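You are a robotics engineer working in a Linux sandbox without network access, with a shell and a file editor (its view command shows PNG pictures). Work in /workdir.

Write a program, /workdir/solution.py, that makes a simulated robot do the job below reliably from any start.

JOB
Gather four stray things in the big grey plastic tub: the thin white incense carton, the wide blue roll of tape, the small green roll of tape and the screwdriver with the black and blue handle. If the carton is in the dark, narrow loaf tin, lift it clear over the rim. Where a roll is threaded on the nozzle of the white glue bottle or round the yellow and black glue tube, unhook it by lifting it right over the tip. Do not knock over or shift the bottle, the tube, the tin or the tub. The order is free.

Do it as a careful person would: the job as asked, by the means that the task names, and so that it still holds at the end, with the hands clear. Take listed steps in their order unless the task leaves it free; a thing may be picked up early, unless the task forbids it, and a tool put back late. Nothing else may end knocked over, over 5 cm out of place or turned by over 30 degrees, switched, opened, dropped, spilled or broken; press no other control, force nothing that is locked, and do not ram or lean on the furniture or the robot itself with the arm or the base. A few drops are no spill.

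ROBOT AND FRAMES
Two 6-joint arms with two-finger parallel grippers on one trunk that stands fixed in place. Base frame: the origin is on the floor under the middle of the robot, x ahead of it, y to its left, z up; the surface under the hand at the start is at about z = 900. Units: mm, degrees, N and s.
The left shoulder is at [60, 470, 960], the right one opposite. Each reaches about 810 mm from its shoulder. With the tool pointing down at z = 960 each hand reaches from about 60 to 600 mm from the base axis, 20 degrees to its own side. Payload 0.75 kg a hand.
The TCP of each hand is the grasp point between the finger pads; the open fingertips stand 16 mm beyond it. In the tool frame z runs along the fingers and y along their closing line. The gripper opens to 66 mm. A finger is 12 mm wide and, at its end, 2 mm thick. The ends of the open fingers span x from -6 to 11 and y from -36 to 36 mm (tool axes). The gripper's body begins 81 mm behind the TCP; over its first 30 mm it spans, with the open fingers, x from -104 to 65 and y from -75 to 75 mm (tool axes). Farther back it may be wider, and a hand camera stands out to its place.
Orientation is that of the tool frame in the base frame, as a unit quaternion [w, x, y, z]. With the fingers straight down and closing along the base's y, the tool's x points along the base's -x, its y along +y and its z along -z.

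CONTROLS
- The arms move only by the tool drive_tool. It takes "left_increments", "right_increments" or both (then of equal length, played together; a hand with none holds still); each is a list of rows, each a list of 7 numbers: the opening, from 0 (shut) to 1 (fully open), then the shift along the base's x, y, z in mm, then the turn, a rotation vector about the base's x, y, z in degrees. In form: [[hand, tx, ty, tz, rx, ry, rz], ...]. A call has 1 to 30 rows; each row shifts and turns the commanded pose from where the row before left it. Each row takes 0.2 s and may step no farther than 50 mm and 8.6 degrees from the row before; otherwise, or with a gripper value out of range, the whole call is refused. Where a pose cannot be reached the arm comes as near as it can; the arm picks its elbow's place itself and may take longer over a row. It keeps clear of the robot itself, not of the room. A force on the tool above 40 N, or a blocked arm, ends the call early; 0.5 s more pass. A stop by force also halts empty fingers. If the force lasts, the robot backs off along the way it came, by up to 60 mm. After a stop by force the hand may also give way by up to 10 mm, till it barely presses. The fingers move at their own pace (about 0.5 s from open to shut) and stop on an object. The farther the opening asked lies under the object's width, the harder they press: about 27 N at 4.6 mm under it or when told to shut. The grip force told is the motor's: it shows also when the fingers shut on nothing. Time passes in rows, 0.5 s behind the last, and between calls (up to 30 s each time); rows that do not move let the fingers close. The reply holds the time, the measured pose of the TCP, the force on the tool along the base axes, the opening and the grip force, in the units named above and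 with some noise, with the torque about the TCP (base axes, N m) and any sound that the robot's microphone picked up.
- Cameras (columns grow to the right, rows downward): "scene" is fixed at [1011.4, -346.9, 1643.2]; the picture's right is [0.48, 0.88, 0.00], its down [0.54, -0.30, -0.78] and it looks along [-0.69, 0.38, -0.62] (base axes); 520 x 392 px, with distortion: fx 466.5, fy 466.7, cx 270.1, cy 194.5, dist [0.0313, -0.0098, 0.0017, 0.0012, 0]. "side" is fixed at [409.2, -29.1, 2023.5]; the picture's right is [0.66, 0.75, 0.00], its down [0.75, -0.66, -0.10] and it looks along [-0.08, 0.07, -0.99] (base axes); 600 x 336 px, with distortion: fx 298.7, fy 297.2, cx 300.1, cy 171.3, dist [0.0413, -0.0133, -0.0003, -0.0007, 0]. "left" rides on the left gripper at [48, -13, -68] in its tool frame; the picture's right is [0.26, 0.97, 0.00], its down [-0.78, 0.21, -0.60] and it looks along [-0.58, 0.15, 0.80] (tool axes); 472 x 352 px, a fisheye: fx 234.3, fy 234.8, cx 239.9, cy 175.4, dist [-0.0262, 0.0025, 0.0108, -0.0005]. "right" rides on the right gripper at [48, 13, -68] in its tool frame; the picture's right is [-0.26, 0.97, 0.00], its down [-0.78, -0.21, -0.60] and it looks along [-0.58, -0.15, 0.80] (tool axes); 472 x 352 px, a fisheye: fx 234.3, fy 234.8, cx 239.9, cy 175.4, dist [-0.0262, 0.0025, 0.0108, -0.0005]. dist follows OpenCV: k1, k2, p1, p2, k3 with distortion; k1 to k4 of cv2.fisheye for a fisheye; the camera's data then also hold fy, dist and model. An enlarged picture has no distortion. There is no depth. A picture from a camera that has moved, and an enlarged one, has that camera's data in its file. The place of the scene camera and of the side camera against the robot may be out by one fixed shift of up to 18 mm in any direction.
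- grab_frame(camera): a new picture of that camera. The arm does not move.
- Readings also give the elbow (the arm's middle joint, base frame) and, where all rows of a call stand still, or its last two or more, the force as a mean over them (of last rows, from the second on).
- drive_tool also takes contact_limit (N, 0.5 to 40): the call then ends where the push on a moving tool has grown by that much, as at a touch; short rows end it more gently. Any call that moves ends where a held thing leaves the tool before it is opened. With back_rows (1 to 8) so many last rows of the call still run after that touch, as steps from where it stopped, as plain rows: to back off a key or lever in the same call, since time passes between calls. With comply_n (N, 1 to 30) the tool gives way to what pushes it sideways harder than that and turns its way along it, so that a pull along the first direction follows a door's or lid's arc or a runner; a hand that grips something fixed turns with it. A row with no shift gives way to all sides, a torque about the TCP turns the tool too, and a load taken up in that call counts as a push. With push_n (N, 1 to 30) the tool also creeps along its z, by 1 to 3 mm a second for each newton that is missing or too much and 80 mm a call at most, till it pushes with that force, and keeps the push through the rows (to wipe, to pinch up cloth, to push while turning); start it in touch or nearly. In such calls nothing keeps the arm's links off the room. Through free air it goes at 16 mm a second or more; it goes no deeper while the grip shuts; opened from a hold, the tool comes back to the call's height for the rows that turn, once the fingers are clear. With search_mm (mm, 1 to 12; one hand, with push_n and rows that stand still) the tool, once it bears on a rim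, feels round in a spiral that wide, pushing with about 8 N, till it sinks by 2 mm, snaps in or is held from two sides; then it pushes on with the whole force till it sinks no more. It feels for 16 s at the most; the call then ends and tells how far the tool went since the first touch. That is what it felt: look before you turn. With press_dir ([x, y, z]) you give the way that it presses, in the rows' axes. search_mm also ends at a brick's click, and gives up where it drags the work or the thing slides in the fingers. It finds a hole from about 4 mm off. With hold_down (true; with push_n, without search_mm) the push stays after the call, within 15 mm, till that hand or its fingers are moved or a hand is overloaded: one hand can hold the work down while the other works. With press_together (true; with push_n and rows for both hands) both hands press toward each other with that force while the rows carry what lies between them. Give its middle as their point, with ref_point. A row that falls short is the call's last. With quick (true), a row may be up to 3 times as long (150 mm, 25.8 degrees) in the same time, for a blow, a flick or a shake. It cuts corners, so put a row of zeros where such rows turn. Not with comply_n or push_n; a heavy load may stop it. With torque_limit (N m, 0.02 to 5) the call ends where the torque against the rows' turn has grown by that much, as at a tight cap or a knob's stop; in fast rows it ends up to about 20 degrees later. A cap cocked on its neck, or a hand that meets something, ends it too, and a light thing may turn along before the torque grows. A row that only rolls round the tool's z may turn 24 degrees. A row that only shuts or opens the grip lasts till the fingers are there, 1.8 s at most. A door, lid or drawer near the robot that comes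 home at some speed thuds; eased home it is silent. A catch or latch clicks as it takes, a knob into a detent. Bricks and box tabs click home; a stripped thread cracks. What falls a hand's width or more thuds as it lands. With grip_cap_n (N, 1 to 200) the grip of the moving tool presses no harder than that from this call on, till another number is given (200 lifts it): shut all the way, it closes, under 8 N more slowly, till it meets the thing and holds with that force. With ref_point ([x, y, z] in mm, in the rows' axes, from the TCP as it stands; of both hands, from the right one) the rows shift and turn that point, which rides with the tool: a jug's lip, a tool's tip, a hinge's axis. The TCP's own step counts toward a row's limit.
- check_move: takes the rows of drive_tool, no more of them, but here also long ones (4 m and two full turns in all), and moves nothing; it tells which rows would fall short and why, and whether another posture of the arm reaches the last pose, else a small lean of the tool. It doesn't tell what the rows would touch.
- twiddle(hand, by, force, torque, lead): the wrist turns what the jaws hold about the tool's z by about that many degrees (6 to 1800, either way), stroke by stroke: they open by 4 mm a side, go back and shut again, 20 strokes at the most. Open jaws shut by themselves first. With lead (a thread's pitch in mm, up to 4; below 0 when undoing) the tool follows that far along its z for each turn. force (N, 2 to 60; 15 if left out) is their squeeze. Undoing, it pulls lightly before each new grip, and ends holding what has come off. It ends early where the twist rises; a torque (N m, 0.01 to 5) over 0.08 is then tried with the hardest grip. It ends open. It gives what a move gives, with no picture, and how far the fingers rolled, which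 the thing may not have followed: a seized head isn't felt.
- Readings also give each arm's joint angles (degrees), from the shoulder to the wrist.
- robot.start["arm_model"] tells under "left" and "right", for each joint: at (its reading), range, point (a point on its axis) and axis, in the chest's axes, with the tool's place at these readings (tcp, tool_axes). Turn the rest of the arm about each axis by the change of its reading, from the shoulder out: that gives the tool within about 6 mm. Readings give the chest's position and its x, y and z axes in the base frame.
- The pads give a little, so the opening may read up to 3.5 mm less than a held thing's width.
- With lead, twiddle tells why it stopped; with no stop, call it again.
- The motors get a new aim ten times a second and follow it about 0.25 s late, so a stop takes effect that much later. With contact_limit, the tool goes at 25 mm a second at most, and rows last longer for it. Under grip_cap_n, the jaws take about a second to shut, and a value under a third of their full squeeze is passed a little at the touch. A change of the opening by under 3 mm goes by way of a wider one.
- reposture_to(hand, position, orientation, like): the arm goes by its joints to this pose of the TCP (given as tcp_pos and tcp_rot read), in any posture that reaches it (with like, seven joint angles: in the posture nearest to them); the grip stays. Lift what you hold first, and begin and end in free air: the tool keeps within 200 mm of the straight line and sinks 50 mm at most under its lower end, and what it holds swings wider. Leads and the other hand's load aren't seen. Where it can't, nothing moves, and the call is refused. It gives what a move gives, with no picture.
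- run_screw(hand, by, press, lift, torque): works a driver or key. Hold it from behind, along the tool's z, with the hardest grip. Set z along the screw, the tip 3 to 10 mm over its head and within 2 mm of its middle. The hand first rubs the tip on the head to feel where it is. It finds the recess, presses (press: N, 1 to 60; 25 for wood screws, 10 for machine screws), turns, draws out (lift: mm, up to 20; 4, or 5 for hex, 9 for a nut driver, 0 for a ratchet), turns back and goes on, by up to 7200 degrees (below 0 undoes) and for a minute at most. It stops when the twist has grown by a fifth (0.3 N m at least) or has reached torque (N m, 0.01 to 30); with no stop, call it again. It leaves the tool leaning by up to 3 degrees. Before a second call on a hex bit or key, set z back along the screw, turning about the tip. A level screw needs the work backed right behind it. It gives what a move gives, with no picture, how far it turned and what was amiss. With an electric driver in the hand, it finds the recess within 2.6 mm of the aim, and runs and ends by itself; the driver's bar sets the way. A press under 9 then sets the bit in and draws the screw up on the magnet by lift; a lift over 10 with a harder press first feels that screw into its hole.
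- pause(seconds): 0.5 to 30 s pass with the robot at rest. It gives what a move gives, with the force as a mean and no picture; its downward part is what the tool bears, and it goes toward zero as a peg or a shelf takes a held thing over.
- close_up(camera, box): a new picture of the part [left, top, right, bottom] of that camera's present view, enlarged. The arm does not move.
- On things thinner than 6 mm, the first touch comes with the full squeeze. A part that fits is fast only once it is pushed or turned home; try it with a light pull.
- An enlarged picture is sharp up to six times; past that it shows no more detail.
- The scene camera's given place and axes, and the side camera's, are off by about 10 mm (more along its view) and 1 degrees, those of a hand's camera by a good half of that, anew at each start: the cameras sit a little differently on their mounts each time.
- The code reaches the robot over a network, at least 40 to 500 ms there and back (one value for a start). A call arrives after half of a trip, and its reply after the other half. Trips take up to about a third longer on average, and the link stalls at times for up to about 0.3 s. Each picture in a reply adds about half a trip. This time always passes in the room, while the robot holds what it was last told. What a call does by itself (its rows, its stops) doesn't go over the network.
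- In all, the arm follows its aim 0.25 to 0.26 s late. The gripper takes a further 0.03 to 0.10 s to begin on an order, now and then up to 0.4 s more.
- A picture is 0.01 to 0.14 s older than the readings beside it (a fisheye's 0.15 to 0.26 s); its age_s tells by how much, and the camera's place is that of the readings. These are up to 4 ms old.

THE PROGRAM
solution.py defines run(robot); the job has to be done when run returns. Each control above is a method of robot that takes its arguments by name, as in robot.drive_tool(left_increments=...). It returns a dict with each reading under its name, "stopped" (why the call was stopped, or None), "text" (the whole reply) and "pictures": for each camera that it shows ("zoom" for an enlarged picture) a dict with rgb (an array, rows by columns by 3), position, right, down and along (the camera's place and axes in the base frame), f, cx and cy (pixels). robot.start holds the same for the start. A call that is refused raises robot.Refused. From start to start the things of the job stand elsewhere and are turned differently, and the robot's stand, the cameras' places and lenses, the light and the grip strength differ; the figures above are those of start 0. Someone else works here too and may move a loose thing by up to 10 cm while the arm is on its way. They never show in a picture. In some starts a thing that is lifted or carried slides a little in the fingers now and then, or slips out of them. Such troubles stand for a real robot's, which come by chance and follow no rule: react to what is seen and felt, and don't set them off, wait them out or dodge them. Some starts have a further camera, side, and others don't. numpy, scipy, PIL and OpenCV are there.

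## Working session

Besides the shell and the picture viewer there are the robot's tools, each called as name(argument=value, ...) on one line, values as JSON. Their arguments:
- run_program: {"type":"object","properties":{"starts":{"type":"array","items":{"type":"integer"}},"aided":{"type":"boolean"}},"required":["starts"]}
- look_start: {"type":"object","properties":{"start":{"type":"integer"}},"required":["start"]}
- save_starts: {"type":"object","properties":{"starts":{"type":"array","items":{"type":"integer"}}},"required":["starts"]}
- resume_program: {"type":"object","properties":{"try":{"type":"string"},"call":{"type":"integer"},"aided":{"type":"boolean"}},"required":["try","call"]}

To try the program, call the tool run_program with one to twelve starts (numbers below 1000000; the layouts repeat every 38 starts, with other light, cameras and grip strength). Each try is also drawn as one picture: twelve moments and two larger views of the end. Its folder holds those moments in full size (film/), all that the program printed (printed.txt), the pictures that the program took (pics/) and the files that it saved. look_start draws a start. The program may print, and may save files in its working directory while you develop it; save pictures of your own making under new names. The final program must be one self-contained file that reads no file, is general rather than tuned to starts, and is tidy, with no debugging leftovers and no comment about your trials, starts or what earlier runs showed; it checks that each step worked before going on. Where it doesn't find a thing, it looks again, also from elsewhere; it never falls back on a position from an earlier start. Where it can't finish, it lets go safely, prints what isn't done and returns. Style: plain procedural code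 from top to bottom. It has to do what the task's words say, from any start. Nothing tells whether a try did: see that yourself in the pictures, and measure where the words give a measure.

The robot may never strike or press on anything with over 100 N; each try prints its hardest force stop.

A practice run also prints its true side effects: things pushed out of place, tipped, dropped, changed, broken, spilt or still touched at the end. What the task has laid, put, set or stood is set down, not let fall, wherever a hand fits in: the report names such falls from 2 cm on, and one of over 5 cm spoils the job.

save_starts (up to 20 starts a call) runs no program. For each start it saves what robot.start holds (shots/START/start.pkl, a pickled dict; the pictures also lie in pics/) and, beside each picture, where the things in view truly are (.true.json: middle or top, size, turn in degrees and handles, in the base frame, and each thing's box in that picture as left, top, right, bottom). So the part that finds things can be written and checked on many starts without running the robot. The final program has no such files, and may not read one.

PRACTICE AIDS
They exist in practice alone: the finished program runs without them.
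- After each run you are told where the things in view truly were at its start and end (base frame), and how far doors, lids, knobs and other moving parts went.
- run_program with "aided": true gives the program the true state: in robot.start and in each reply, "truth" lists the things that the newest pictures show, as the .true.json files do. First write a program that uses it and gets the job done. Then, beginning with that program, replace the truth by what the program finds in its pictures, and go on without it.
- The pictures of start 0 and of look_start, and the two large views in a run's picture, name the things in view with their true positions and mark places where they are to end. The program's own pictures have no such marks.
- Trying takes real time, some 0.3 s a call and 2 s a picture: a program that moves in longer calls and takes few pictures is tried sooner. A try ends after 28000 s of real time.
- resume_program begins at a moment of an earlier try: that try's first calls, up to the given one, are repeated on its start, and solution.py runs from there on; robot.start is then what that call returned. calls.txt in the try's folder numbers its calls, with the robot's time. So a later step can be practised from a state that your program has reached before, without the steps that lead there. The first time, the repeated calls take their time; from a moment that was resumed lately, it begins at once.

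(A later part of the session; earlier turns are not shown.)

```bash
cd /workdir && cat src/p0_head.py src/p1_kin.py src/p2_move.py src/p3_cam.py
```

```text
"""Gather the carton, both rolls of tape and the screwdriver in the grey tub.

The arms first look over the bench.  Those pictures show how the joints and the hand
cameras differ from their readings, and where everything stands.  Each thing is then looked
at from close by, picked up, set down on the floor of the tub and looked for there.
Units: mm, degrees, N.  Poses are true poses in the base frame unless they are called read.
"""
from collections import Counter
from functools import cache
from itertools import product
from types import SimpleNamespace as Record

import cv2
import numpy as np
from scipy.linalg import eigvalsh
from scipy.sparse import csr_matrix
from scipy.sparse.csgraph import connected_components
from scipy.spatial.transform import Rotation

# ---------------------------------------------------------------- geometry of the arms

SIDE = {'left': 1, 'right': -1}
UPPER_ARM, FOREARM, WRIST, ELBOW_BEND = 305.85, 300.0, 199.74, 11.227
JOINT_LOW = np.array([-110, -75, 29, -60, 12, -168])
JOINT_HIGH = np.array([110, 66, 150, 60, 122, 168])
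EASY_REACH = 575.0  # of the wrist from the shoulder; the elbow's least bend allows 23 more
UP = np.array([0.0, 0.0, 1.0])


def unit(v):
    return v / (np.linalg.norm(v, axis=-1, keepdims=True) + 1e-12)


def turn_y(angle):
    c, s = np.cos(np.radians(angle)), np.sin(np.radians(angle))
    return np.array([[c, 0, s], [0, 1, 0], [-s, 0, c]])


def turn_z(angle):
    c, s = np.cos(np.radians(angle)), np.sin(np.radians(angle))
    return np.array([[c, -s, 0], [s, c, 0], [0, 0, 1]])


def turn_by(vector):
    return Rotation.from_rotvec(vector, degrees=True).as_matrix()


def turn_between(before, after):
    return Rotation.from_matrix(after @ before.T).as_rotvec(degrees=True)


def heading(v):
    return np.degrees(np.arctan2(v[1], v[0]))


def wrap(angle, period=360):
    return (angle + period / 2) % period - period / 2


def shoulder(hand):
    return np.array([60.0, 470.0 * SIDE[hand], 960.0])


def tool_axes(yaw, tilt=0, spin=0):
    """Fingers down, leaning by tilt toward the heading yaw, spun about their own line."""
    return turn_z(yaw) @ turn_y(-tilt) @ turn_z(spin) @ np.diag([-1.0, 1.0, -1.0])


def arm_points(hand, q):
    """Elbow, wrist, TCP and tool axes at the six joint angles q."""
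    sense = -SIDE[hand]
    waist = turn_z(sense * q[0])
    elbow = shoulder(hand) + waist @ turn_y(q[1] + ELBOW_BEND)[:, 2] * UPPER_ARM
    forearm = waist @ turn_y(q[1] + q[2])
    wrist = elbow + forearm[:, 2] * FOREARM
    axes = forearm @ turn_z(sense * q[3]) @ turn_y(q[4]) @ turn_z(sense * q[5])
    return elbow, wrist, wrist + axes[:, 2] * WRIST, axes


def tool_pose(hand, q):
    return arm_points(hand, q)[2:]


def joints_for(hand, tcp, axes):
    """Joint angles, elbow up, that give this pose."""
    sense = -SIDE[hand]
    wrist = tcp - axes[:, 2] * WRIST - shoulder(hand)
    cosine = (wrist @ wrist - UPPER_ARM ** 2 - FOREARM ** 2) / (2 * UPPER_ARM * FOREARM)
    bend = np.arccos(np.clip(cosine, -1, 1))
    lean = (np.arctan2(np.hypot(*wrist[:2]), wrist[2])
            - np.arctan2(FOREARM * np.sin(bend), UPPER_ARM + FOREARM * np.cos(bend)))
    bend, lean = np.degrees([bend, lean])
    rest = (turn_z(heading(wrist)) @ turn_y(lean + bend)).T @ axes
    return np.array([sense * heading(wrist), lean - ELBOW_BEND, bend + ELBOW_BEND,
                     sense * heading(rest[:2, 2]), np.degrees(np.arccos(np.clip(rest[2, 2], -1, 1))),
                     sense * heading([-rest[2, 0], rest[2, 1]])])


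def in_range(q):
    return bool(np.all(q > JOINT_LOW) and np.all(q < JOINT_HIGH))


def read_joints(reply, hand):
    return np.array(reply[hand + '_joint angles'], float)[[0, 1, 3, 4, 5, 6]]


# ---------------------------------------------------------------- moving the arms

FULL_OPENING = 66.0
FAST, CARRY, STEADY, SLOW = 40, 25, 12, 5  # mm a row


def true_pose(hand, read, errors):
    tcp, axes = tool_pose(hand, read + errors[:6])
    return tcp - UP * errors[12], axes


def as_read(rig, hand, q):
    """What the joints read when the arm truly has this posture."""
    tcp, axes = tool_pose(hand, q)
    return joints_for(hand, tcp + UP * rig.errors[hand][12], axes) - rig.errors[hand][:6]


def pose_now(rig, hand):
    return true_pose(hand, read_joints(rig.reply, hand), rig.errors[hand])


def joint_lags(rig, hand, q):
    """Friction and weight leave each joint off its aim: by row 0 as it rises, row 1 as it falls."""
    _, wrist, tcp, _ = arm_points(hand, q)
    wrist_out, tcp_out = [np.linalg.norm((p - shoulder(hand))[:2]) / 1000 for p in (wrist, tcp)]
    droop = 1.5 * (tcp_out - wrist_out)
    return rig.lag[hand] + [[-0.2, -0.15 + 0.7 * wrist_out, 0.0, -0.1, droop - 0.22, -0.2],
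                            [0.2, 0.7 + 3.3 * wrist_out, 0.8, 0.1, droop + 0.15, 0.2]]


def reposture(rig, hand, q):
    """Go by the joints to a posture in free air, which also settles what the arm's aim is."""
    aim = as_read(rig, hand, q)
    tcp, axes = tool_pose(hand, aim)
    x, y, z, w = Rotation.from_matrix(axes).as_quat()
    try:
        rig.reply = rig.robot.reposture_to(hand=hand, position=tcp.tolist(), orientation=[w, x, y, z],
                                           like=np.insert(aim, 2, 0).tolist())
        rig.aim[hand] = read_joints(rig.reply, hand) if rig.reply['stopped'] else aim
    except rig.robot.Refused:
        drive(rig, {hand: q})


def ramp(hand, start, goal, step):
    """Aims that lead from one to another, with the tool's steps no longer than this."""
    poses = [tool_pose(hand, aim) for aim in np.linspace(start, goal, 5)]
    size = max(max(np.linalg.norm(p1 - p0), 5 * np.linalg.norm(turn_between(r0, r1)))
               for (p0, r0), (p1, r1) in zip(poses, poses[1:]))
    return list(np.linspace(start, goal, int(4 * size / step) + 2)[1:])


def lead_aims(rig, hand, path, step):
    """Aims, one a row, that draw the joints along the path; and each joint's last one-way run."""
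    last, aims, run = read_joints(rig.reply, hand), [rig.aim[hand]], np.zeros(6)
    for q in [as_read(rig, hand, q) for q in np.reshape(path, (-1, 6))]:
        moves = np.abs(q - last) > 0.06
        lead = -np.where(q > last, *joint_lags(rig, hand, q))
        taken_up = np.where(moves, last + lead, aims[-1])
        if step < FAST and np.abs(taken_up - aims[-1]).max() > 0.6:
            aims += ramp(hand, aims[-1], taken_up, FAST)
        aims += ramp(hand, aims[-1], np.where(moves, q + lead, taken_up), step)
        run = np.where(moves, np.where((q - last) * run > 0, run, 0) + q - last, run)
        last = np.where(moves, q, last)
    return aims, run


def drive(rig, paths, step=FAST, **options):
    """Take each named arm through its joint positions.  False if the move was stopped."""
    plans = {hand: lead_aims(rig, hand, path, step) for hand, path in paths.items()}
    count = max(len(aims) for aims, _ in plans.values()) + 1
    rows = {}
    for hand, (aims, _) in plans.items():
        poses = [tool_pose(hand, a) for a in aims + aims[-1:] * (count - len(aims))]
        rows[hand + '_increments'] = [
            [rig.opening[hand] / FULL_OPENING, *(p1 - p0).tolist(), *turn_between(r0, r1).tolist()]
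            for (p0, r0), (p1, r1) in zip(poses, poses[1:])]
    for first in range(0, count - 1, 30):
        rig.reply = rig.robot.drive_tool(**{k: v[first:first + 30] for k, v in rows.items()}, **options)
        if rig.reply['stopped']:
            rig.aim.update({hand: read_joints(rig.reply, hand) for hand in paths})
            return False
    for hand, (aims, run) in plans.items():
        rig.aim[hand] = aims[-1]
        surprise = read_joints(rig.reply, hand) - aims[-1] - joint_lags(rig, hand, aims[-1])
        rig.lag[hand] += np.clip(surprise, -0.5, 0.5) * [run > 0.25, run < -0.25] * (0.7 if step < FAST else 0.25)
    return True


def straight(hand, start, end, spacing=10):
    """Joint positions along the straight way between two poses."""
    shift, turn = end[0] - start[0], turn_between(start[1], end[1])
    count = int(max(np.linalg.norm(shift), 5 * np.linalg.norm(turn)) / spacing) + 1
    return np.array([joints_for(hand, start[0] + t * shift, turn_by(t * turn) @ start[1])
                     for t in np.arange(1, count + 1) / count])


# ---------------------------------------------------------------- pictures and self-calibration

# Spread of an arm's unknown errors: six joint offsets, shift and turn of its camera, and its sag.
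ERROR_SPREAD = np.array([0.8, 0.4, 0.3, 3.0, 1.0, 1.5, 8, 8, 8, 0.5, 0.5, 0.4, 1.0])


def pixel_rays(lens, pixels):
    """Unit rays, in the camera's axes, through these pixels."""
    x = (np.asarray(pixels, float) - lens.centre) / lens.focal
    if lens.fisheye is None:
        return unit(np.concatenate([x, np.ones_like(x[..., :1])], -1))
    radius = np.linalg.norm(x, axis=-1, keepdims=True) + 1e-9
    angle = radius
    for _ in range(8):
        angle = radius / np.polyval([*lens.fisheye[::-1], 1], angle ** 2)
    return np.concatenate([x * np.sin(angle) / radius, np.cos(angle)], -1)


def project(view, points):
    """Pixels at which a view shows these points."""
    v = (np.asarray(points, float) - view.eye) @ view.axes
    if view.lens.fisheye is None:
        return v[..., :2] / np.maximum(v[..., 2:], 1e-3) * view.lens.focal + view.lens.centre
    radius = np.linalg.norm(v[..., :2], axis=-1, keepdims=True) + 1e-9
    angle = np.arctan2(radius, v[..., 2:])
    bent = angle * np.polyval([*view.lens.fisheye[::-1], 1], angle ** 2)
    return v[..., :2] / radius * bent * view.lens.focal + view.lens.centre


def make_view(picture, hand, reply):
    """A hand camera's picture, with the camera's place as read, in the tool frame."""
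    q = read_joints(reply, hand)
    tcp, tool = tool_pose(hand, q)
    left, _, right = np.linalg.svd(np.stack([picture[k] for k in ('right', 'down', 'along')], 1))
    lens = Record(centre=np.array([picture['cx'], picture['cy']]),
                  focal=np.array([picture['f'], picture.get('fy', picture['f'])]),
                  fisheye=np.array(picture['dist']) if picture.get('model') == 'fisheye' else None)
    return Record(hand=hand, q=q, lens=lens, rgb=np.asarray(picture['rgb']), layers={}, boxes=[],
                  opening=reply[hand + '_gripper_width'],
                  mount=tool.T @ (picture['position'] - tcp), mount_axes=tool.T @ left @ right)


def place_view(view, errors):
    view.tcp, view.tool = true_pose(view.hand, view.q, errors)
    view.eye = view.tcp + view.tool @ (view.mount + errors[6:9])
    view.axes = view.tool @ turn_by(errors[9:12]) @ view.mount_axes


def free_pixels(views):
    """Pixels of a hand's camera that show the room: the rest is dark in every view."""
    bright = np.percentile([cv2.GaussianBlur(v.rgb.max(2), (0, 0), 1) for v in views], 90, axis=0)
    _, patches = cv2.connectedComponents((bright < 0.55 * np.percentile(bright, 75)).astype(np.uint8))
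    at_border = np.unique(np.concatenate([patches[-1], patches[:, 0], patches[:, -1]]))
    free = ~np.isin(patches, at_border[at_border > 0])
    return cv2.erode(free.astype(np.uint8), np.ones((5, 5))) > 0


def white_level(views, free):
    """The colour in which a camera shows the light grey of the bench."""
    pixels = np.vstack([v.rgb[free][::7] for v in views]).astype(np.float32)
    low, high = np.percentile(pixels.sum(1), [55, 85])
    return np.median(pixels[(pixels.sum(1) > low) & (pixels.sum(1) <= high)], 0)


def find_features(view):
    grey = cv2.cvtColor(view.rgb, cv2.COLOR_RGB2GRAY)
    inner = cv2.erode(view.free.astype(np.uint8), np.ones((7, 7)))
    sift = cv2.SIFT_create(1200, 3, 0.012, 10, 1.6, cv2.CV_32F, True)
    spots, marks = sift.detectAndCompute(grey, inner)
    marks = np.zeros((0, 128), np.float32) if marks is None else marks
    view.rays = pixel_rays(view.lens, np.reshape([s.pt for s in spots], (-1, 2)))
    view.marks = np.sqrt(marks / (marks.sum(1, keepdims=True) + 1e-6))


def match_views(a, b):
    """Pairs of feature numbers that look alike in two views."""
    if min(len(a.marks), len(b.marks)) < 10:
        return np.zeros((0, 2), int)
    distance = 1 - a.marks @ b.marks.T
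    best, (nearest, second) = distance.argmin(1), np.partition(distance, 1, axis=1)[:, :2].T
    sure = (nearest < 0.6 * second) & (distance.argmin(0)[best] == np.arange(len(best)))
    return np.stack([np.flatnonzero(sure), best[sure]], 1)


def epipolar_miss(eye_a, ray_a, eye_b, ray_b):
    """Angle by which two rays miss each other."""
    base = unit(eye_b - eye_a)
    across_a, across_b = np.cross(base, ray_a), np.cross(base, ray_b)
    size = np.sqrt((across_a ** 2).sum(-1) + (across_b ** 2).sum(-1) + 1e-6)
    return np.degrees((across_a * ray_b).sum(-1, keepdims=True) / size[:, None])


def meeting_points(eyes, rays, track, weight):
    """For each track the point nearest to its rays."""
    across = (np.eye(3) - rays[:, :, None] * rays[:, None, :]) * weight[:, None, None]
    adder = csr_matrix((np.ones(len(track)), (track, np.arange(len(track)))))
    left = (adder @ across.reshape(-1, 9)).reshape(-1, 3, 3) + 1e-9 * np.eye(3)
    return np.linalg.solve(left, (adder @ np.einsum('nij,nj->ni', across, eyes))[..., None])[..., 0]


def robust_step(misses, x, spread, scale, noise):
    """One step of a fit that discounts misses beyond scale; x is expected within spread of 0."""
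    miss = misses(x)
    slope = np.stack([(misses(x + step) - miss) * 100 for step in np.diag(spread) / 100], -1)
    flat, step = slope.reshape(-1, len(x)), np.zeros(len(x))
    for _ in range(6):
        size = ((miss + slope @ step) ** 2).sum(1) / scale ** 2
        weight = np.repeat(1 / (noise * (1 + size)) ** 2, miss.shape[1])
        step = -np.linalg.solve(flat.T @ (flat * weight[:, None]) + np.eye(len(x)),
                                flat.T @ (weight * miss.ravel()) + x / spread)
    return x + step * spread


def calibrate(rig):
    """Fit both arms' errors so that the rays to like features meet.

    Returns how many rays do so, of the hand that has fewer.
    """
    views, spread = rig.views, np.tile(ERROR_SPREAD, 2)
    starts = np.cumsum([0] + [len(v.rays) for v in views])
    owner = np.repeat(np.arange(len(views)), np.diff(starts))
    rays = np.vstack([v.rays for v in views])
    first, second = np.vstack([pairs + starts[[i, j]] for i, j, pairs in rig.matches]).T

    def sights(x, *groups):
        for view in views:
            place_view(view, x[:13] if view.hand == 'left' else x[13:])
        eyes, axes = np.array([v.eye for v in views]), np.array([v.axes for v in views])
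        return [part for group in groups for part in
                (eyes[owner[group]], np.einsum('nij,nj->ni', axes[owner[group]], rays[group]))]

    def pair_misses(x):
        return epipolar_miss(*sights(x, first, second))

    def track_misses(x):
        eyes, lines = sights(x, seen)
        return np.degrees(unit(meeting_points(eyes, lines, track, weight)[track] - eyes) - lines)

    x = np.concatenate([rig.errors['left'], rig.errors['right']])
    for scale in (3, 1.5, 0.7, 0.3, 0.2):
        x = robust_step(pair_misses, x, spread, scale, max(scale, 0.3))
    good = np.abs(pair_misses(x)[:, 0]) < 0.3
    links = csr_matrix((np.ones(good.sum()), (first[good], second[good])), shape=(len(rays),) * 2)
    family = connected_components(links, directed=False)[1]
    seen = np.flatnonzero(np.bincount(family)[family] >= 3)
    track = np.unique(family[seen], return_inverse=True)[1]
    weight = np.ones(len(seen))
    for scale in (1, 0.5, 0.3, 0.3, 0.25, 0.25):
        for _ in range(2):
            eyes, lines = sights(x, seen)
            to_point = meeting_points(eyes, lines, track, weight)[track] - eyes
            miss = np.degrees(np.linalg.norm(unit(to_point) - lines, axis=1))
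            weight = 1e5 / (1e4 + (to_point ** 2).sum(1)) / (1 + (miss / scale) ** 2) ** 2
        x = robust_step(track_misses, x, spread, scale, 0.15)
    rig.errors = {'left': x[:13], 'right': x[13:]}
    sights(x)
    return min(sum(views[i].hand == hand for i in owner[seen[miss < 0.3]]) for hand in SIDE)
```

```bash
cd /workdir && cat src/p4_survey.py src/p5_find.py
```

```text
# ---------------------------------------------------------------- looking over the bench

# Heading from the shoulder toward the middle, reach, height, tilt and spin of the tool.
SURVEY = [(-5, 270, 1250, 35, -120), (0, 400, 1150, 0, -90), (5, 400, 1150, 35, -60),
          (10, 370, 1140, 0, 0), (10, 260, 1290, 30, 20), (5, 330, 1280, 25, 90),
          (15, 440, 1150, 30, 130), (25, 420, 1140, -5, 80), (25, 350, 1160, -5, -30),
          (30, 480, 1170, 15, -90), (40, 440, 1270, 30, -45), (45, 330, 1140, 30, -15),
          (40, 360, 1170, 0, 30), (50, 380, 1280, 25, 90), (45, 520, 1150, 25, 120),
          (55, 460, 1190, 15, 0)]
PARKED = (0, 260, 1200, 0, 0)


def posture(hand, toward, reach, height, tilt, spin):
    yaw = -SIDE[hand] * toward
    tcp = shoulder(hand) * [1, 1, 0] + turn_z(yaw)[:, 0] * reach + UP * height
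    return joints_for(hand, tcp, tool_axes(yaw, tilt, spin * SIDE[hand]))


def beside_fingers(view):
    """Pixels that the fingers, at their present opening, do not hide."""
    shown = np.ones(view.rgb.shape[:2], np.uint8)
    for finger in project(view, view.tcp + finger_skin(round(view.opening)) @ view.tool.T).astype(np.int32):
        for cut in range(finger.shape[1] - 2):
            cv2.fillConvexPoly(shown, cv2.convexHull(finger[:, cut:cut + 2].reshape(-1, 2)), 0)
    return cv2.erode(shown, np.ones((7, 7))) > 0


def take_view(rig, hand):
    view = make_view(rig.robot.grab_frame(camera=hand)['pictures'][hand], hand, rig.reply)
    place_view(view, rig.errors[hand])
    view.boxes = boxes_of(rig)
    if hand in rig.free:
        view.free, view.white = rig.free[hand] & beside_fingers(view), rig.white[hand]
    return view


def add_view(rig, view):
    """Keep a view for the calibration."""
    find_features(view)
    for number, other in enumerate(rig.views):
        pairs = match_views(view, other)
        if len(pairs) >= 12:
            rig.matches.append((len(rig.views), number, pairs))
    rig.views.append(view)


def look_over(rig, hands=tuple(SIDE)):
    """Pictures of the whole bench, from other sides than the time before.

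    One arm looks from its own side to the middle while the other goes the opposite way.
    """
    flip, views = (1, 1, 1, 1, (-1) ** rig.surveys), []
    rig.surveys += 1
    for hand in hands:
        reposture(rig, hand, posture(hand, *PARKED))
    for pair in zip(SURVEY, SURVEY[::-1]):
        goals = {hand: posture(hand, *np.multiply(entry, flip)) for hand, entry in zip(SIDE, pair) if hand in hands}
        drive(rig, goals)
        views += [take_view(rig, hand) for hand in hands]
    drive(rig, {hand: posture(hand, *PARKED) for hand in hands})
    return views


def learn_cameras(rig, views):
    """Calibrate both arms and cameras with these views added; whether there was enough to go by."""
    for hand in SIDE:
        own = [view for view in views if view.hand == hand]
        rig.free[hand] = free_pixels(own)
        rig.white[hand] = white_level(own, rig.free[hand])
    for view in views:
        view.free, view.white = rig.free[view.hand], rig.white[view.hand]
        add_view(rig, view)
    return len(rig.matches) > 10 and calibrate(rig) > 150


def new_rig(robot):
    """All that is known of the robot and the bench."""
    return Record(robot=robot, reply=robot.start, way_out=[],
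                  aim={hand: read_joints(robot.start, hand) for hand in SIDE},
                  opening={hand: FULL_OPENING for hand in SIDE},
                  lag={hand: np.zeros((2, 6)) for hand in SIDE},
                  errors={hand: np.zeros(13) for hand in SIDE},
                  views=[], matches=[], free={}, white={}, surveys=0,
                  things={}, lost=set(), tried=Counter(), failures=Counter())
# ---------------------------------------------------------------- finding things

BENCH, FLOOR = 900.0, 904.0  # heights of the bench and of the floors of tub and tin
BENCH_AREA = ((170, 860), (-640, 640))
TUB_SIZE, TIN_SIZE = np.array([250, 300, 90.0]), np.array([250, 130, 70.0])
CARTON_SIZE = np.array([172, 26, 14.0])
ROLL_SIZE = {'green roll': (31, 20.5, 17, 19), 'blue roll': (56, 40.5, 38, 25)}  # radii, height
HANDLE = np.array([(-45.5, 6), (-42, 10.7), (-33, 14), (-15, 15.7), (0, 15.8), (20, 13.6), (39, 10.3),
                   (46, 11.6), (53, 13.8), (60.5, 11.5), (63.5, 4.5)])  # radius along the screwdriver
SCREWDRIVER_TIP = 123
WALLS = {'tub': ((242, 289), (246, 296)), 'tin': ((216, 96), (243, 123))}  # sizes at floor and rim
BOTTLE_SEAT = 1021.0  # height on which a roll rests on the bottle
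# The layer and the height by which each of the things that stay is found, and the least score.
LANDMARKS = {'tub': ('edges', 990, 0.3), 'tin': ('edges', 970, 0.3),
             'bottle': ('purple', 1046, 0.08), 'tube': ('yellow', 1042, 0.2)}
LAYER = {'carton': 'white', 'green roll': 'green', 'blue roll': 'blue', 'screwdriver': 'black'}
SURE_SCORE = {'carton': 0.9, 'green roll': 0.6, 'blue roll': 0.55, 'screwdriver': 0.8}
HALF_HEIGHT = {'carton': 7.0, 'green roll': 9.5, 'blue roll': 12.5, 'screwdriver': 15.5}
HALF_WIDTH = {'carton': 13.0, 'green roll': 31.0, 'blue roll': 56.0, 'screwdriver': 16.0}
FLAT, ON_SIDE = np.eye(3), np.array([[1.0, 0, 0], [0, 0, -1], [0, 1, 0]])  # axes at heading 0


def circle(radius, height, count=40):
    angle = np.arange(count) * 2 * np.pi / count
    return np.stack([radius * np.cos(angle), radius * np.sin(angle), np.full(count, height)], 1)


def on_side(axes):
    return abs(axes[2, 2]) < 0.6


def resting(kind, axes):
    """The level way of lying that is nearest to these axes, and the height of the middle then."""
    return (ON_SIDE, HALF_WIDTH[kind]) if on_side(axes) else (FLAT, HALF_HEIGHT[kind])


def corners_of(thing):
    """Points, in a thing's own frame, whose hull is what its colour layer shows of it."""
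    if thing.kind == 'carton':  # only the faces that look upward: the others are in shade
        corners = np.array(list(product((-1, 1), repeat=3)))
        return corners[(corners * thing.axes[2]).max(1) > 0.35] * CARTON_SIZE / 2
    if thing.kind == 'screwdriver':
        return np.vstack([circle(radius, along, 20) for along, radius in HANDLE])[:, [2, 0, 1]]
    outer, _, _, height = ROLL_SIZE[thing.kind]
    return np.vstack([circle(outer, -height / 2), circle(outer, height / 2)])


def rounded_box(u, v, size, radius):
    """Signed distance from a rectangle with round corners."""
    du, dv = np.abs(u) - size[0] / 2 + radius, np.abs(v) - size[1] / 2 + radius
    return np.hypot(np.maximum(du, 0), np.maximum(dv, 0)) + np.minimum(np.maximum(du, dv), 0) - radius


def plan_distance(kind, u, v):
    """Signed distance from what is matched of a thing when it is seen from above."""
    if kind == 'tub':
        return np.abs(rounded_box(u, v, TUB_SIZE - 3, 14)) - 3.5
    if kind == 'tin':
        return np.abs(rounded_box(u, v, TIN_SIZE - 8, 14)) - 7
    if kind == 'carton':
        return rounded_box(u, v, CARTON_SIZE, 1)
    if kind == 'screwdriver':
        return np.min([np.hypot(u - np.clip(along, -45 + r, 64 - r), v) - r
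                       for along in range(-45, 64, 4) for r in [np.interp(along, *HANDLE.T)]], 0)
    if kind == 'bottle':
        return np.hypot(u, v) - 11
    if kind == 'tube':
        return rounded_box(u, v, (7, 46), 2)
    if kind == 'roll on edge':
        return rounded_box(u, v, (54, 22), 2)
    outer, core, _, _ = ROLL_SIZE[kind]
    return np.abs(np.hypot(u, v) - (outer + core) / 2) - (outer - core) / 2


def layer_of(view, name):
    """How much each pixel looks like the named colour, from about 0 to 1."""
    rgb = cv2.GaussianBlur(view.rgb.astype(np.float32), (0, 0), 0.6) / view.white
    red, green, blue = cv2.split(rgb)
    total = red + green + blue + 0.25
    if name == 'grey':
        return np.log(total) / 1.2
    if name == 'white':
        return np.log(rgb.min(2) + 0.1) / 1.1
    if name == 'black':
        return -np.log(np.minimum(red, 1) + 0.25) / 1.0
    excess = {'blue': (blue - red) / 0.24 - np.maximum(red - green, 0) / 0.1,
              'green': (green - np.maximum(red, blue)) / 0.2,
              'purple': (np.minimum(red, blue) - green) / 0.12,
              'yellow': (np.minimum(red, green) - blue) / 0.25}[name]
    return np.clip(excess / total, 0, 1.2)


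def sample(image, pixels, outside=np.nan):
    pixels = np.asarray(pixels, np.float32)
    return cv2.remap(image, pixels, None, cv2.INTER_LINEAR, borderValue=outside)


def masked_layer(view, name):
    if name not in view.layers:
        view.layers = {name: np.where(view.free, layer_of(view, name), np.nan).astype(np.float32)}
    return view.layers[name]


def in_sight(view, points):
    """Which points are not hidden by the walls of the tub or the tin."""
    shown = np.ones(points.shape[:-1], bool)
    for box in view.boxes:
        share = np.clip((box.centre[2] - points[..., 2:]) / np.maximum(view.eye[2] - points[..., 2:], 1), 0, 1)
        here, at_rim = [rounded_box(*np.moveaxis((p - box.centre) @ box.axes[:, :2], -1, 0), WALLS[box.kind][1], 14)
                        for p in (points, points + share * (view.eye - points))]
        shown &= (share[..., 0] == 0) | (at_rim * np.sign(here) > 7)
    return shown


def plan_map(views, name, height, area, cell=2.0):
    """The views' median of a layer, or of its edges, on a level plane; with the plane's points."""
    xs, ys = [np.arange(low, high, cell) for low, high in area]
    grid = np.stack([*np.meshgrid(xs, ys, indexing='ij'), np.full((len(xs), len(ys)), height)], -1)
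    stack = []
    for view in views:
        ray = unit(grid - view.eye)
        level = sample(masked_layer(view, 'grey' if name == 'edges' else name), project(view, grid))
        if name == 'edges':
            level = np.minimum(np.hypot(*np.gradient(level)) * 40 / cell, 1.5)
        elif name in LAYER.values():
            level[~in_sight(view, grid)] = np.nan
        stack.append(np.where(ray[..., 2] < -0.55, level, np.nan).astype(np.float32))
    stack = np.sort(stack, 0)
    count = np.isfinite(stack).sum(0)[None]
    middle = (np.take_along_axis(stack, (count - 1) // 2, 0) + np.take_along_axis(stack, count // 2, 0))[0] / 2
    return np.where(count[0] >= min(2, len(views)), middle, np.nan).astype(np.float32), grid


def match_plan(kind, level, grid, yaws, evenness):
    """Score, place and yaw at which a thing's shape stands out best from its surroundings."""
    cell = grid[1, 0, 0] - grid[0, 0, 0]
    reach = {'tub': 210, 'tin': 155, 'carton': 100, 'screwdriver': 80}.get(kind, 70)
    steps = np.arange(-(reach // cell), reach // cell + 1) * cell
    x, y = np.meshgrid(steps, steps, indexing='ij')
    known, level = np.isfinite(level).astype(np.float32), np.nan_to_num(level)
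    best = (-np.inf, grid[0, 0], 0)
    for yaw in yaws:
        c, s = turn_z(yaw)[:2, 0]
        distance = plan_distance(kind, c * x + s * y, c * y - s * x)
        score = np.zeros_like(level)
        for sign, zone in ((1, distance < -1), (-1, (distance > 2) & (distance < 10))):
            kernel = (zone / zone.sum()).astype(np.float32)
            share, total, squares = [cv2.filter2D(m, -1, kernel, borderType=cv2.BORDER_CONSTANT)
                                     for m in (known, level, level ** 2)]
            mean = total / np.maximum(share, 0.01)
            scatter = np.sqrt(np.maximum(squares / np.maximum(share, 0.01) - mean ** 2, 0))
            score += np.where(share > 0.6, sign * mean - evenness * scatter, -9)
        peak = np.unravel_index(score.argmax(), score.shape)
        best = max(best, (score[peak], grid[peak], yaw), key=lambda entry: entry[0])
    return best


def around(point, reach):
    return [(c - reach, c + reach) for c in point[:2]]


def search(views, kind, layer, height, area):
    """The best match for a thing at this height: over the whole area first, then finely."""
    span = 360 if kind == 'screwdriver' else 1 if kind in ('bottle', *ROLL_SIZE) else 180
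    pitch, evenness = (4, 0.2) if layer == 'edges' else (8, 0.5)
    rough = plan_map(views, layer, height, area, 2.0 if kind in ('tube', 'bottle') else 3.0)
    _, place, yaw = match_plan(kind, *rough, range(0, span, pitch), evenness)
    fine = plan_map(views, layer, height, around(place, 190 if layer == 'edges' else 110), 1.5)
    yaws = yaw + np.linspace(-0.75, 0.75, 9) * pitch if span > 1 else [0]
    score, place, yaw = match_plan(kind, *fine, yaws, evenness)
    return Record(kind=kind, centre=place.copy(), axes=turn_z(yaw), score=float(score))


def outline(view, thing):
    """Points along a thing's outline in a view, and the outward direction there in the picture."""
    corners = thing.centre + corners_of(thing) @ thing.axes.T
    look = unit(thing.centre - view.eye)
    side = unit(np.cross(look, view.axes[:, 1]))
    depth = np.maximum((corners - view.eye) @ look, 1)
    flat = (corners - view.eye) @ np.stack([side, np.cross(look, side)], 1) / depth[:, None]
    order = cv2.convexHull((flat * 1000).astype(np.float32), returnPoints=False)[:, 0]
    order = np.append(order, order[0])
    sides = np.linalg.norm(np.diff(flat[order], axis=0), axis=1)
    length = np.append(0, np.cumsum(np.ones_like(sides) if thing.kind == 'carton' else sides))
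    at = (np.arange(96) + 0.5) / 96 * length[-1]
    loops = [([np.stack([np.interp(s, length, c) for c in corners[order].T], 1)
               for s in (at, at + length[-1] / 500)], 1)]
    if thing.kind == 'screwdriver':  # the hull bridges the handle's neck
        for line in loops[0][0]:
            along = (line - thing.centre) @ thing.axes[:, 0]
            middle, neck = thing.centre + np.outer(along, thing.axes[:, 0]), (along > 0) & (along < 53)
            line[neck] = (middle + unit(line - middle) * np.interp(along, *HANDLE.T)[:, None])[neck]
    if thing.kind in ROLL_SIZE and abs(look @ thing.axes[:, 2]) > 0.4:
        _, core, _, height = ROLL_SIZE[thing.kind]
        ring = thing.centre + circle(core, -np.sign(look @ thing.axes[:, 2]) * height / 2, 320) @ thing.axes.T
        loops.append(([ring[::8], ring[1::8]], -1))
    points, normals = [], []
    for (here, ahead), outward in loops:
        pixels = project(view, here)
        normal = unit(project(view, ahead) - pixels)[:, ::-1] * [1, -1]
        points.append(here)
        normals.append(normal * outward * np.sign((normal * (pixels - pixels.mean(0))).sum()))
    return np.vstack(points), np.vstack(normals)


def find_edges(view, thing, reach):
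    """Where a thing's colour ends near its expected outline, within reach mm."""
    points, normals = outline(view, thing)
    pixels = project(view, points)
    scale = np.linalg.norm(thing.centre - view.eye) / view.lens.focal[0]
    reach = max(reach / scale, 2.5)
    offsets = np.arange(-int(2 * reach) - 5, int(2 * reach) + 6) / 2
    profile = sample(masked_layer(view, LAYER[thing.kind]),
                     pixels[:, None] + offsets[:, None] * normals[:, None])
    kernel = np.array([[1, 2, 3, 3, 2, 0, -2, -3, -3, -2, -1]], np.float32) / 11
    fall = cv2.filter2D(profile, -1, kernel)[:, 5:-5]
    shown = np.isfinite(fall[:, len(offsets) // 2 - 5]) & in_sight(view, points)
    fall = np.nan_to_num(fall)
    peak = (fall * (1 - 0.4 * (offsets[5:-5] / reach) ** 2))[:, 1:-1].argmax(1) + 1
    before, top, after = [fall[np.arange(len(fall)), peak + k] for k in (-1, 0, 1)]
    shift = offsets[5:-5][peak] + np.clip((before - after) / np.minimum(before + after - 2 * top, -1e-6), -2, 2) / 4
    found = shown & (top > max(0.1, 0.3 * np.median(np.append(top[shown], 0))))
    sense = unit(np.stack([((project(view, points + axis) - pixels) * normals).sum(1)
                           for axis in thing.axes.T[:2]], 1))
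    return Record(view=view, own=((points - thing.centre) @ thing.axes)[found], normals=normals[found],
                  pixels=(pixels + shift[:, None] * normals)[found],
                  shown=sense[shown], close=sense[found & (np.abs(shift) * scale < max(1.5 * scale, 1))])


def facing(views, point):
    """The views that look down on a point."""
    return [v for v in views if unit(point - v.eye) @ v.axes[:, 2] > 0.45 and unit(point - v.eye)[2] < -0.45]


def fit_thing(views, guess, shift=(15, 15, 5), turn=(3, 3, 10), reach=12, frame=np.eye(3)):
    """Move a thing's model, by about shift and turn in this frame, until its outline lies on the edges.

    Its score is the share of the outline that does so, counted in the direction where that is least.
    """
    spread, x = np.array([*shift, *turn, 0.4], float), np.zeros(7)

    def moved(x):
        return Record(kind=guess.kind, centre=guess.centre + frame @ x[:3], axes=turn_by(frame @ x[3:6]) @ guess.axes)

    def misses(x):
        thing = moved(x)
        return np.concatenate([np.zeros(1)] + [
            ((project(e.view, thing.centre + e.own @ thing.axes.T) - e.pixels) * e.normals).sum(1) + x[6]
            for e in edges])[:, None]

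    for part in (1, 1, 0.6, 0.4, 0.25, 0.2):
        edges = [find_edges(view, moved(x), reach * part) for view in views]
        x = robust_step(misses, x, spread, max(reach * part / 3, 1), 2.0)
    thing = moved(x)
    edges = [find_edges(view, thing, 3) for view in views]
    close, shown = [np.vstack([np.zeros((1, 2))] + [getattr(e, part) for e in edges]) for part in ('close', 'shown')]
    thing.score = eigvalsh(close.T @ close, shown.T @ shown + np.eye(2))[0]
    return thing


def boxes_of(rig):
    return [rig.things[kind] for kind in WALLS if kind in rig.things]


def laid_flat(rig, thing):
    """A fitted thing put level on the surface under it, unless it is clearly tilted or off it."""
    boxed = any(rounded_box(*((thing.centre - box.centre) @ box.axes)[:2], WALLS[box.kind][1], 14) < 0
                for box in boxes_of(rig))
    seated = thing.kind == 'green roll' and thing.centre[2] > BOTTLE_SEAT - 10
    rest, half = resting(thing.kind, thing.axes)
    middle = (BOTTLE_SEAT if seated else FLOOR if boxed else BENCH) + half
    axes = turn_z(heading(thing.axes[:, 0])) @ rest
    if abs(middle - thing.centre[2]) > 10 or np.linalg.norm(turn_between(axes, thing.axes)) > 9:
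        return thing
    return Record(kind=thing.kind, centre=np.append(thing.centre[:2], middle), axes=axes, score=thing.score)


def guesses_for(rig, views, kind):
    """Where a thing may be, the likeliest first."""
    last = [rig.things[kind]] if kind in rig.things else []
    yield from last
    areas = [BENCH_AREA] + [around(thing.centre, 210) for thing in last + boxes_of(rig)]
    ways = ([(BOTTLE_SEAT, FLAT)] * (kind == 'green roll') + [(FLOOR, FLAT)]
            + [(FLOOR, ON_SIDE)] * (kind != 'screwdriver') + [(930, FLAT), (970, FLAT)]
            + [(945, turn_y(-25)), (945, turn_y(25))] * (kind not in ROLL_SIZE))
    for (base, axes), area in product(ways, areas):
        half = resting(kind, axes)[1]
        if kind in ROLL_SIZE and on_side(axes):
            found = search(views, 'roll on edge', LAYER[kind], base + 2 * half - 10, area)
        else:
            found = search(views, kind, LAYER[kind], base + half * (1 if kind == 'screwdriver' else 2), area)
        yield Record(kind=kind, centre=np.append(found.centre[:2], base + half), axes=found.axes @ axes)


def locate(rig, views, kind):
    """The best fit of a loose thing to the views, or None if nothing fits well enough."""
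    best = Record(score=0)
    for guess in guesses_for(rig, views, kind):
        near = facing(views, guess.centre)
        fits = [fit_thing(near, guess, (15, 15, 8), (1, 1, 10))]
        if kind == 'screwdriver':  # its handle looks much the same end for end
            turned = Record(kind=kind, centre=guess.centre + 18 * guess.axes[:, 0],
                            axes=guess.axes @ turn_z(180))
            fits.append(fit_thing(near, turned, (15, 15, 8), (1, 1, 10)))
        fit = max(fits, key=lambda fit: fit.score)
        for _ in range(2 if fit.score < SURE_SCORE[kind] else 0):  # it may lie aslant
            turn = (20 if kind in ROLL_SIZE else 1, 20, 15)
            fit = fit_thing(near, fit, (15, 15, 15), turn, 18, fit.axes)
            fits.append(fit)
        best = max(best, *fits, key=lambda fit: fit.score)
        if best.score > SURE_SCORE[kind]:
            break
    if best.score < 0.75 * SURE_SCORE[kind]:
        return None
    if kind in ROLL_SIZE and on_side(best.axes):  # spin it so that its y points up
        level = unit(np.cross(UP, best.axes[:, 2]))
        best.axes = np.stack([level, np.cross(best.axes[:, 2], level), best.axes[:, 2]], 1)
    return best
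```

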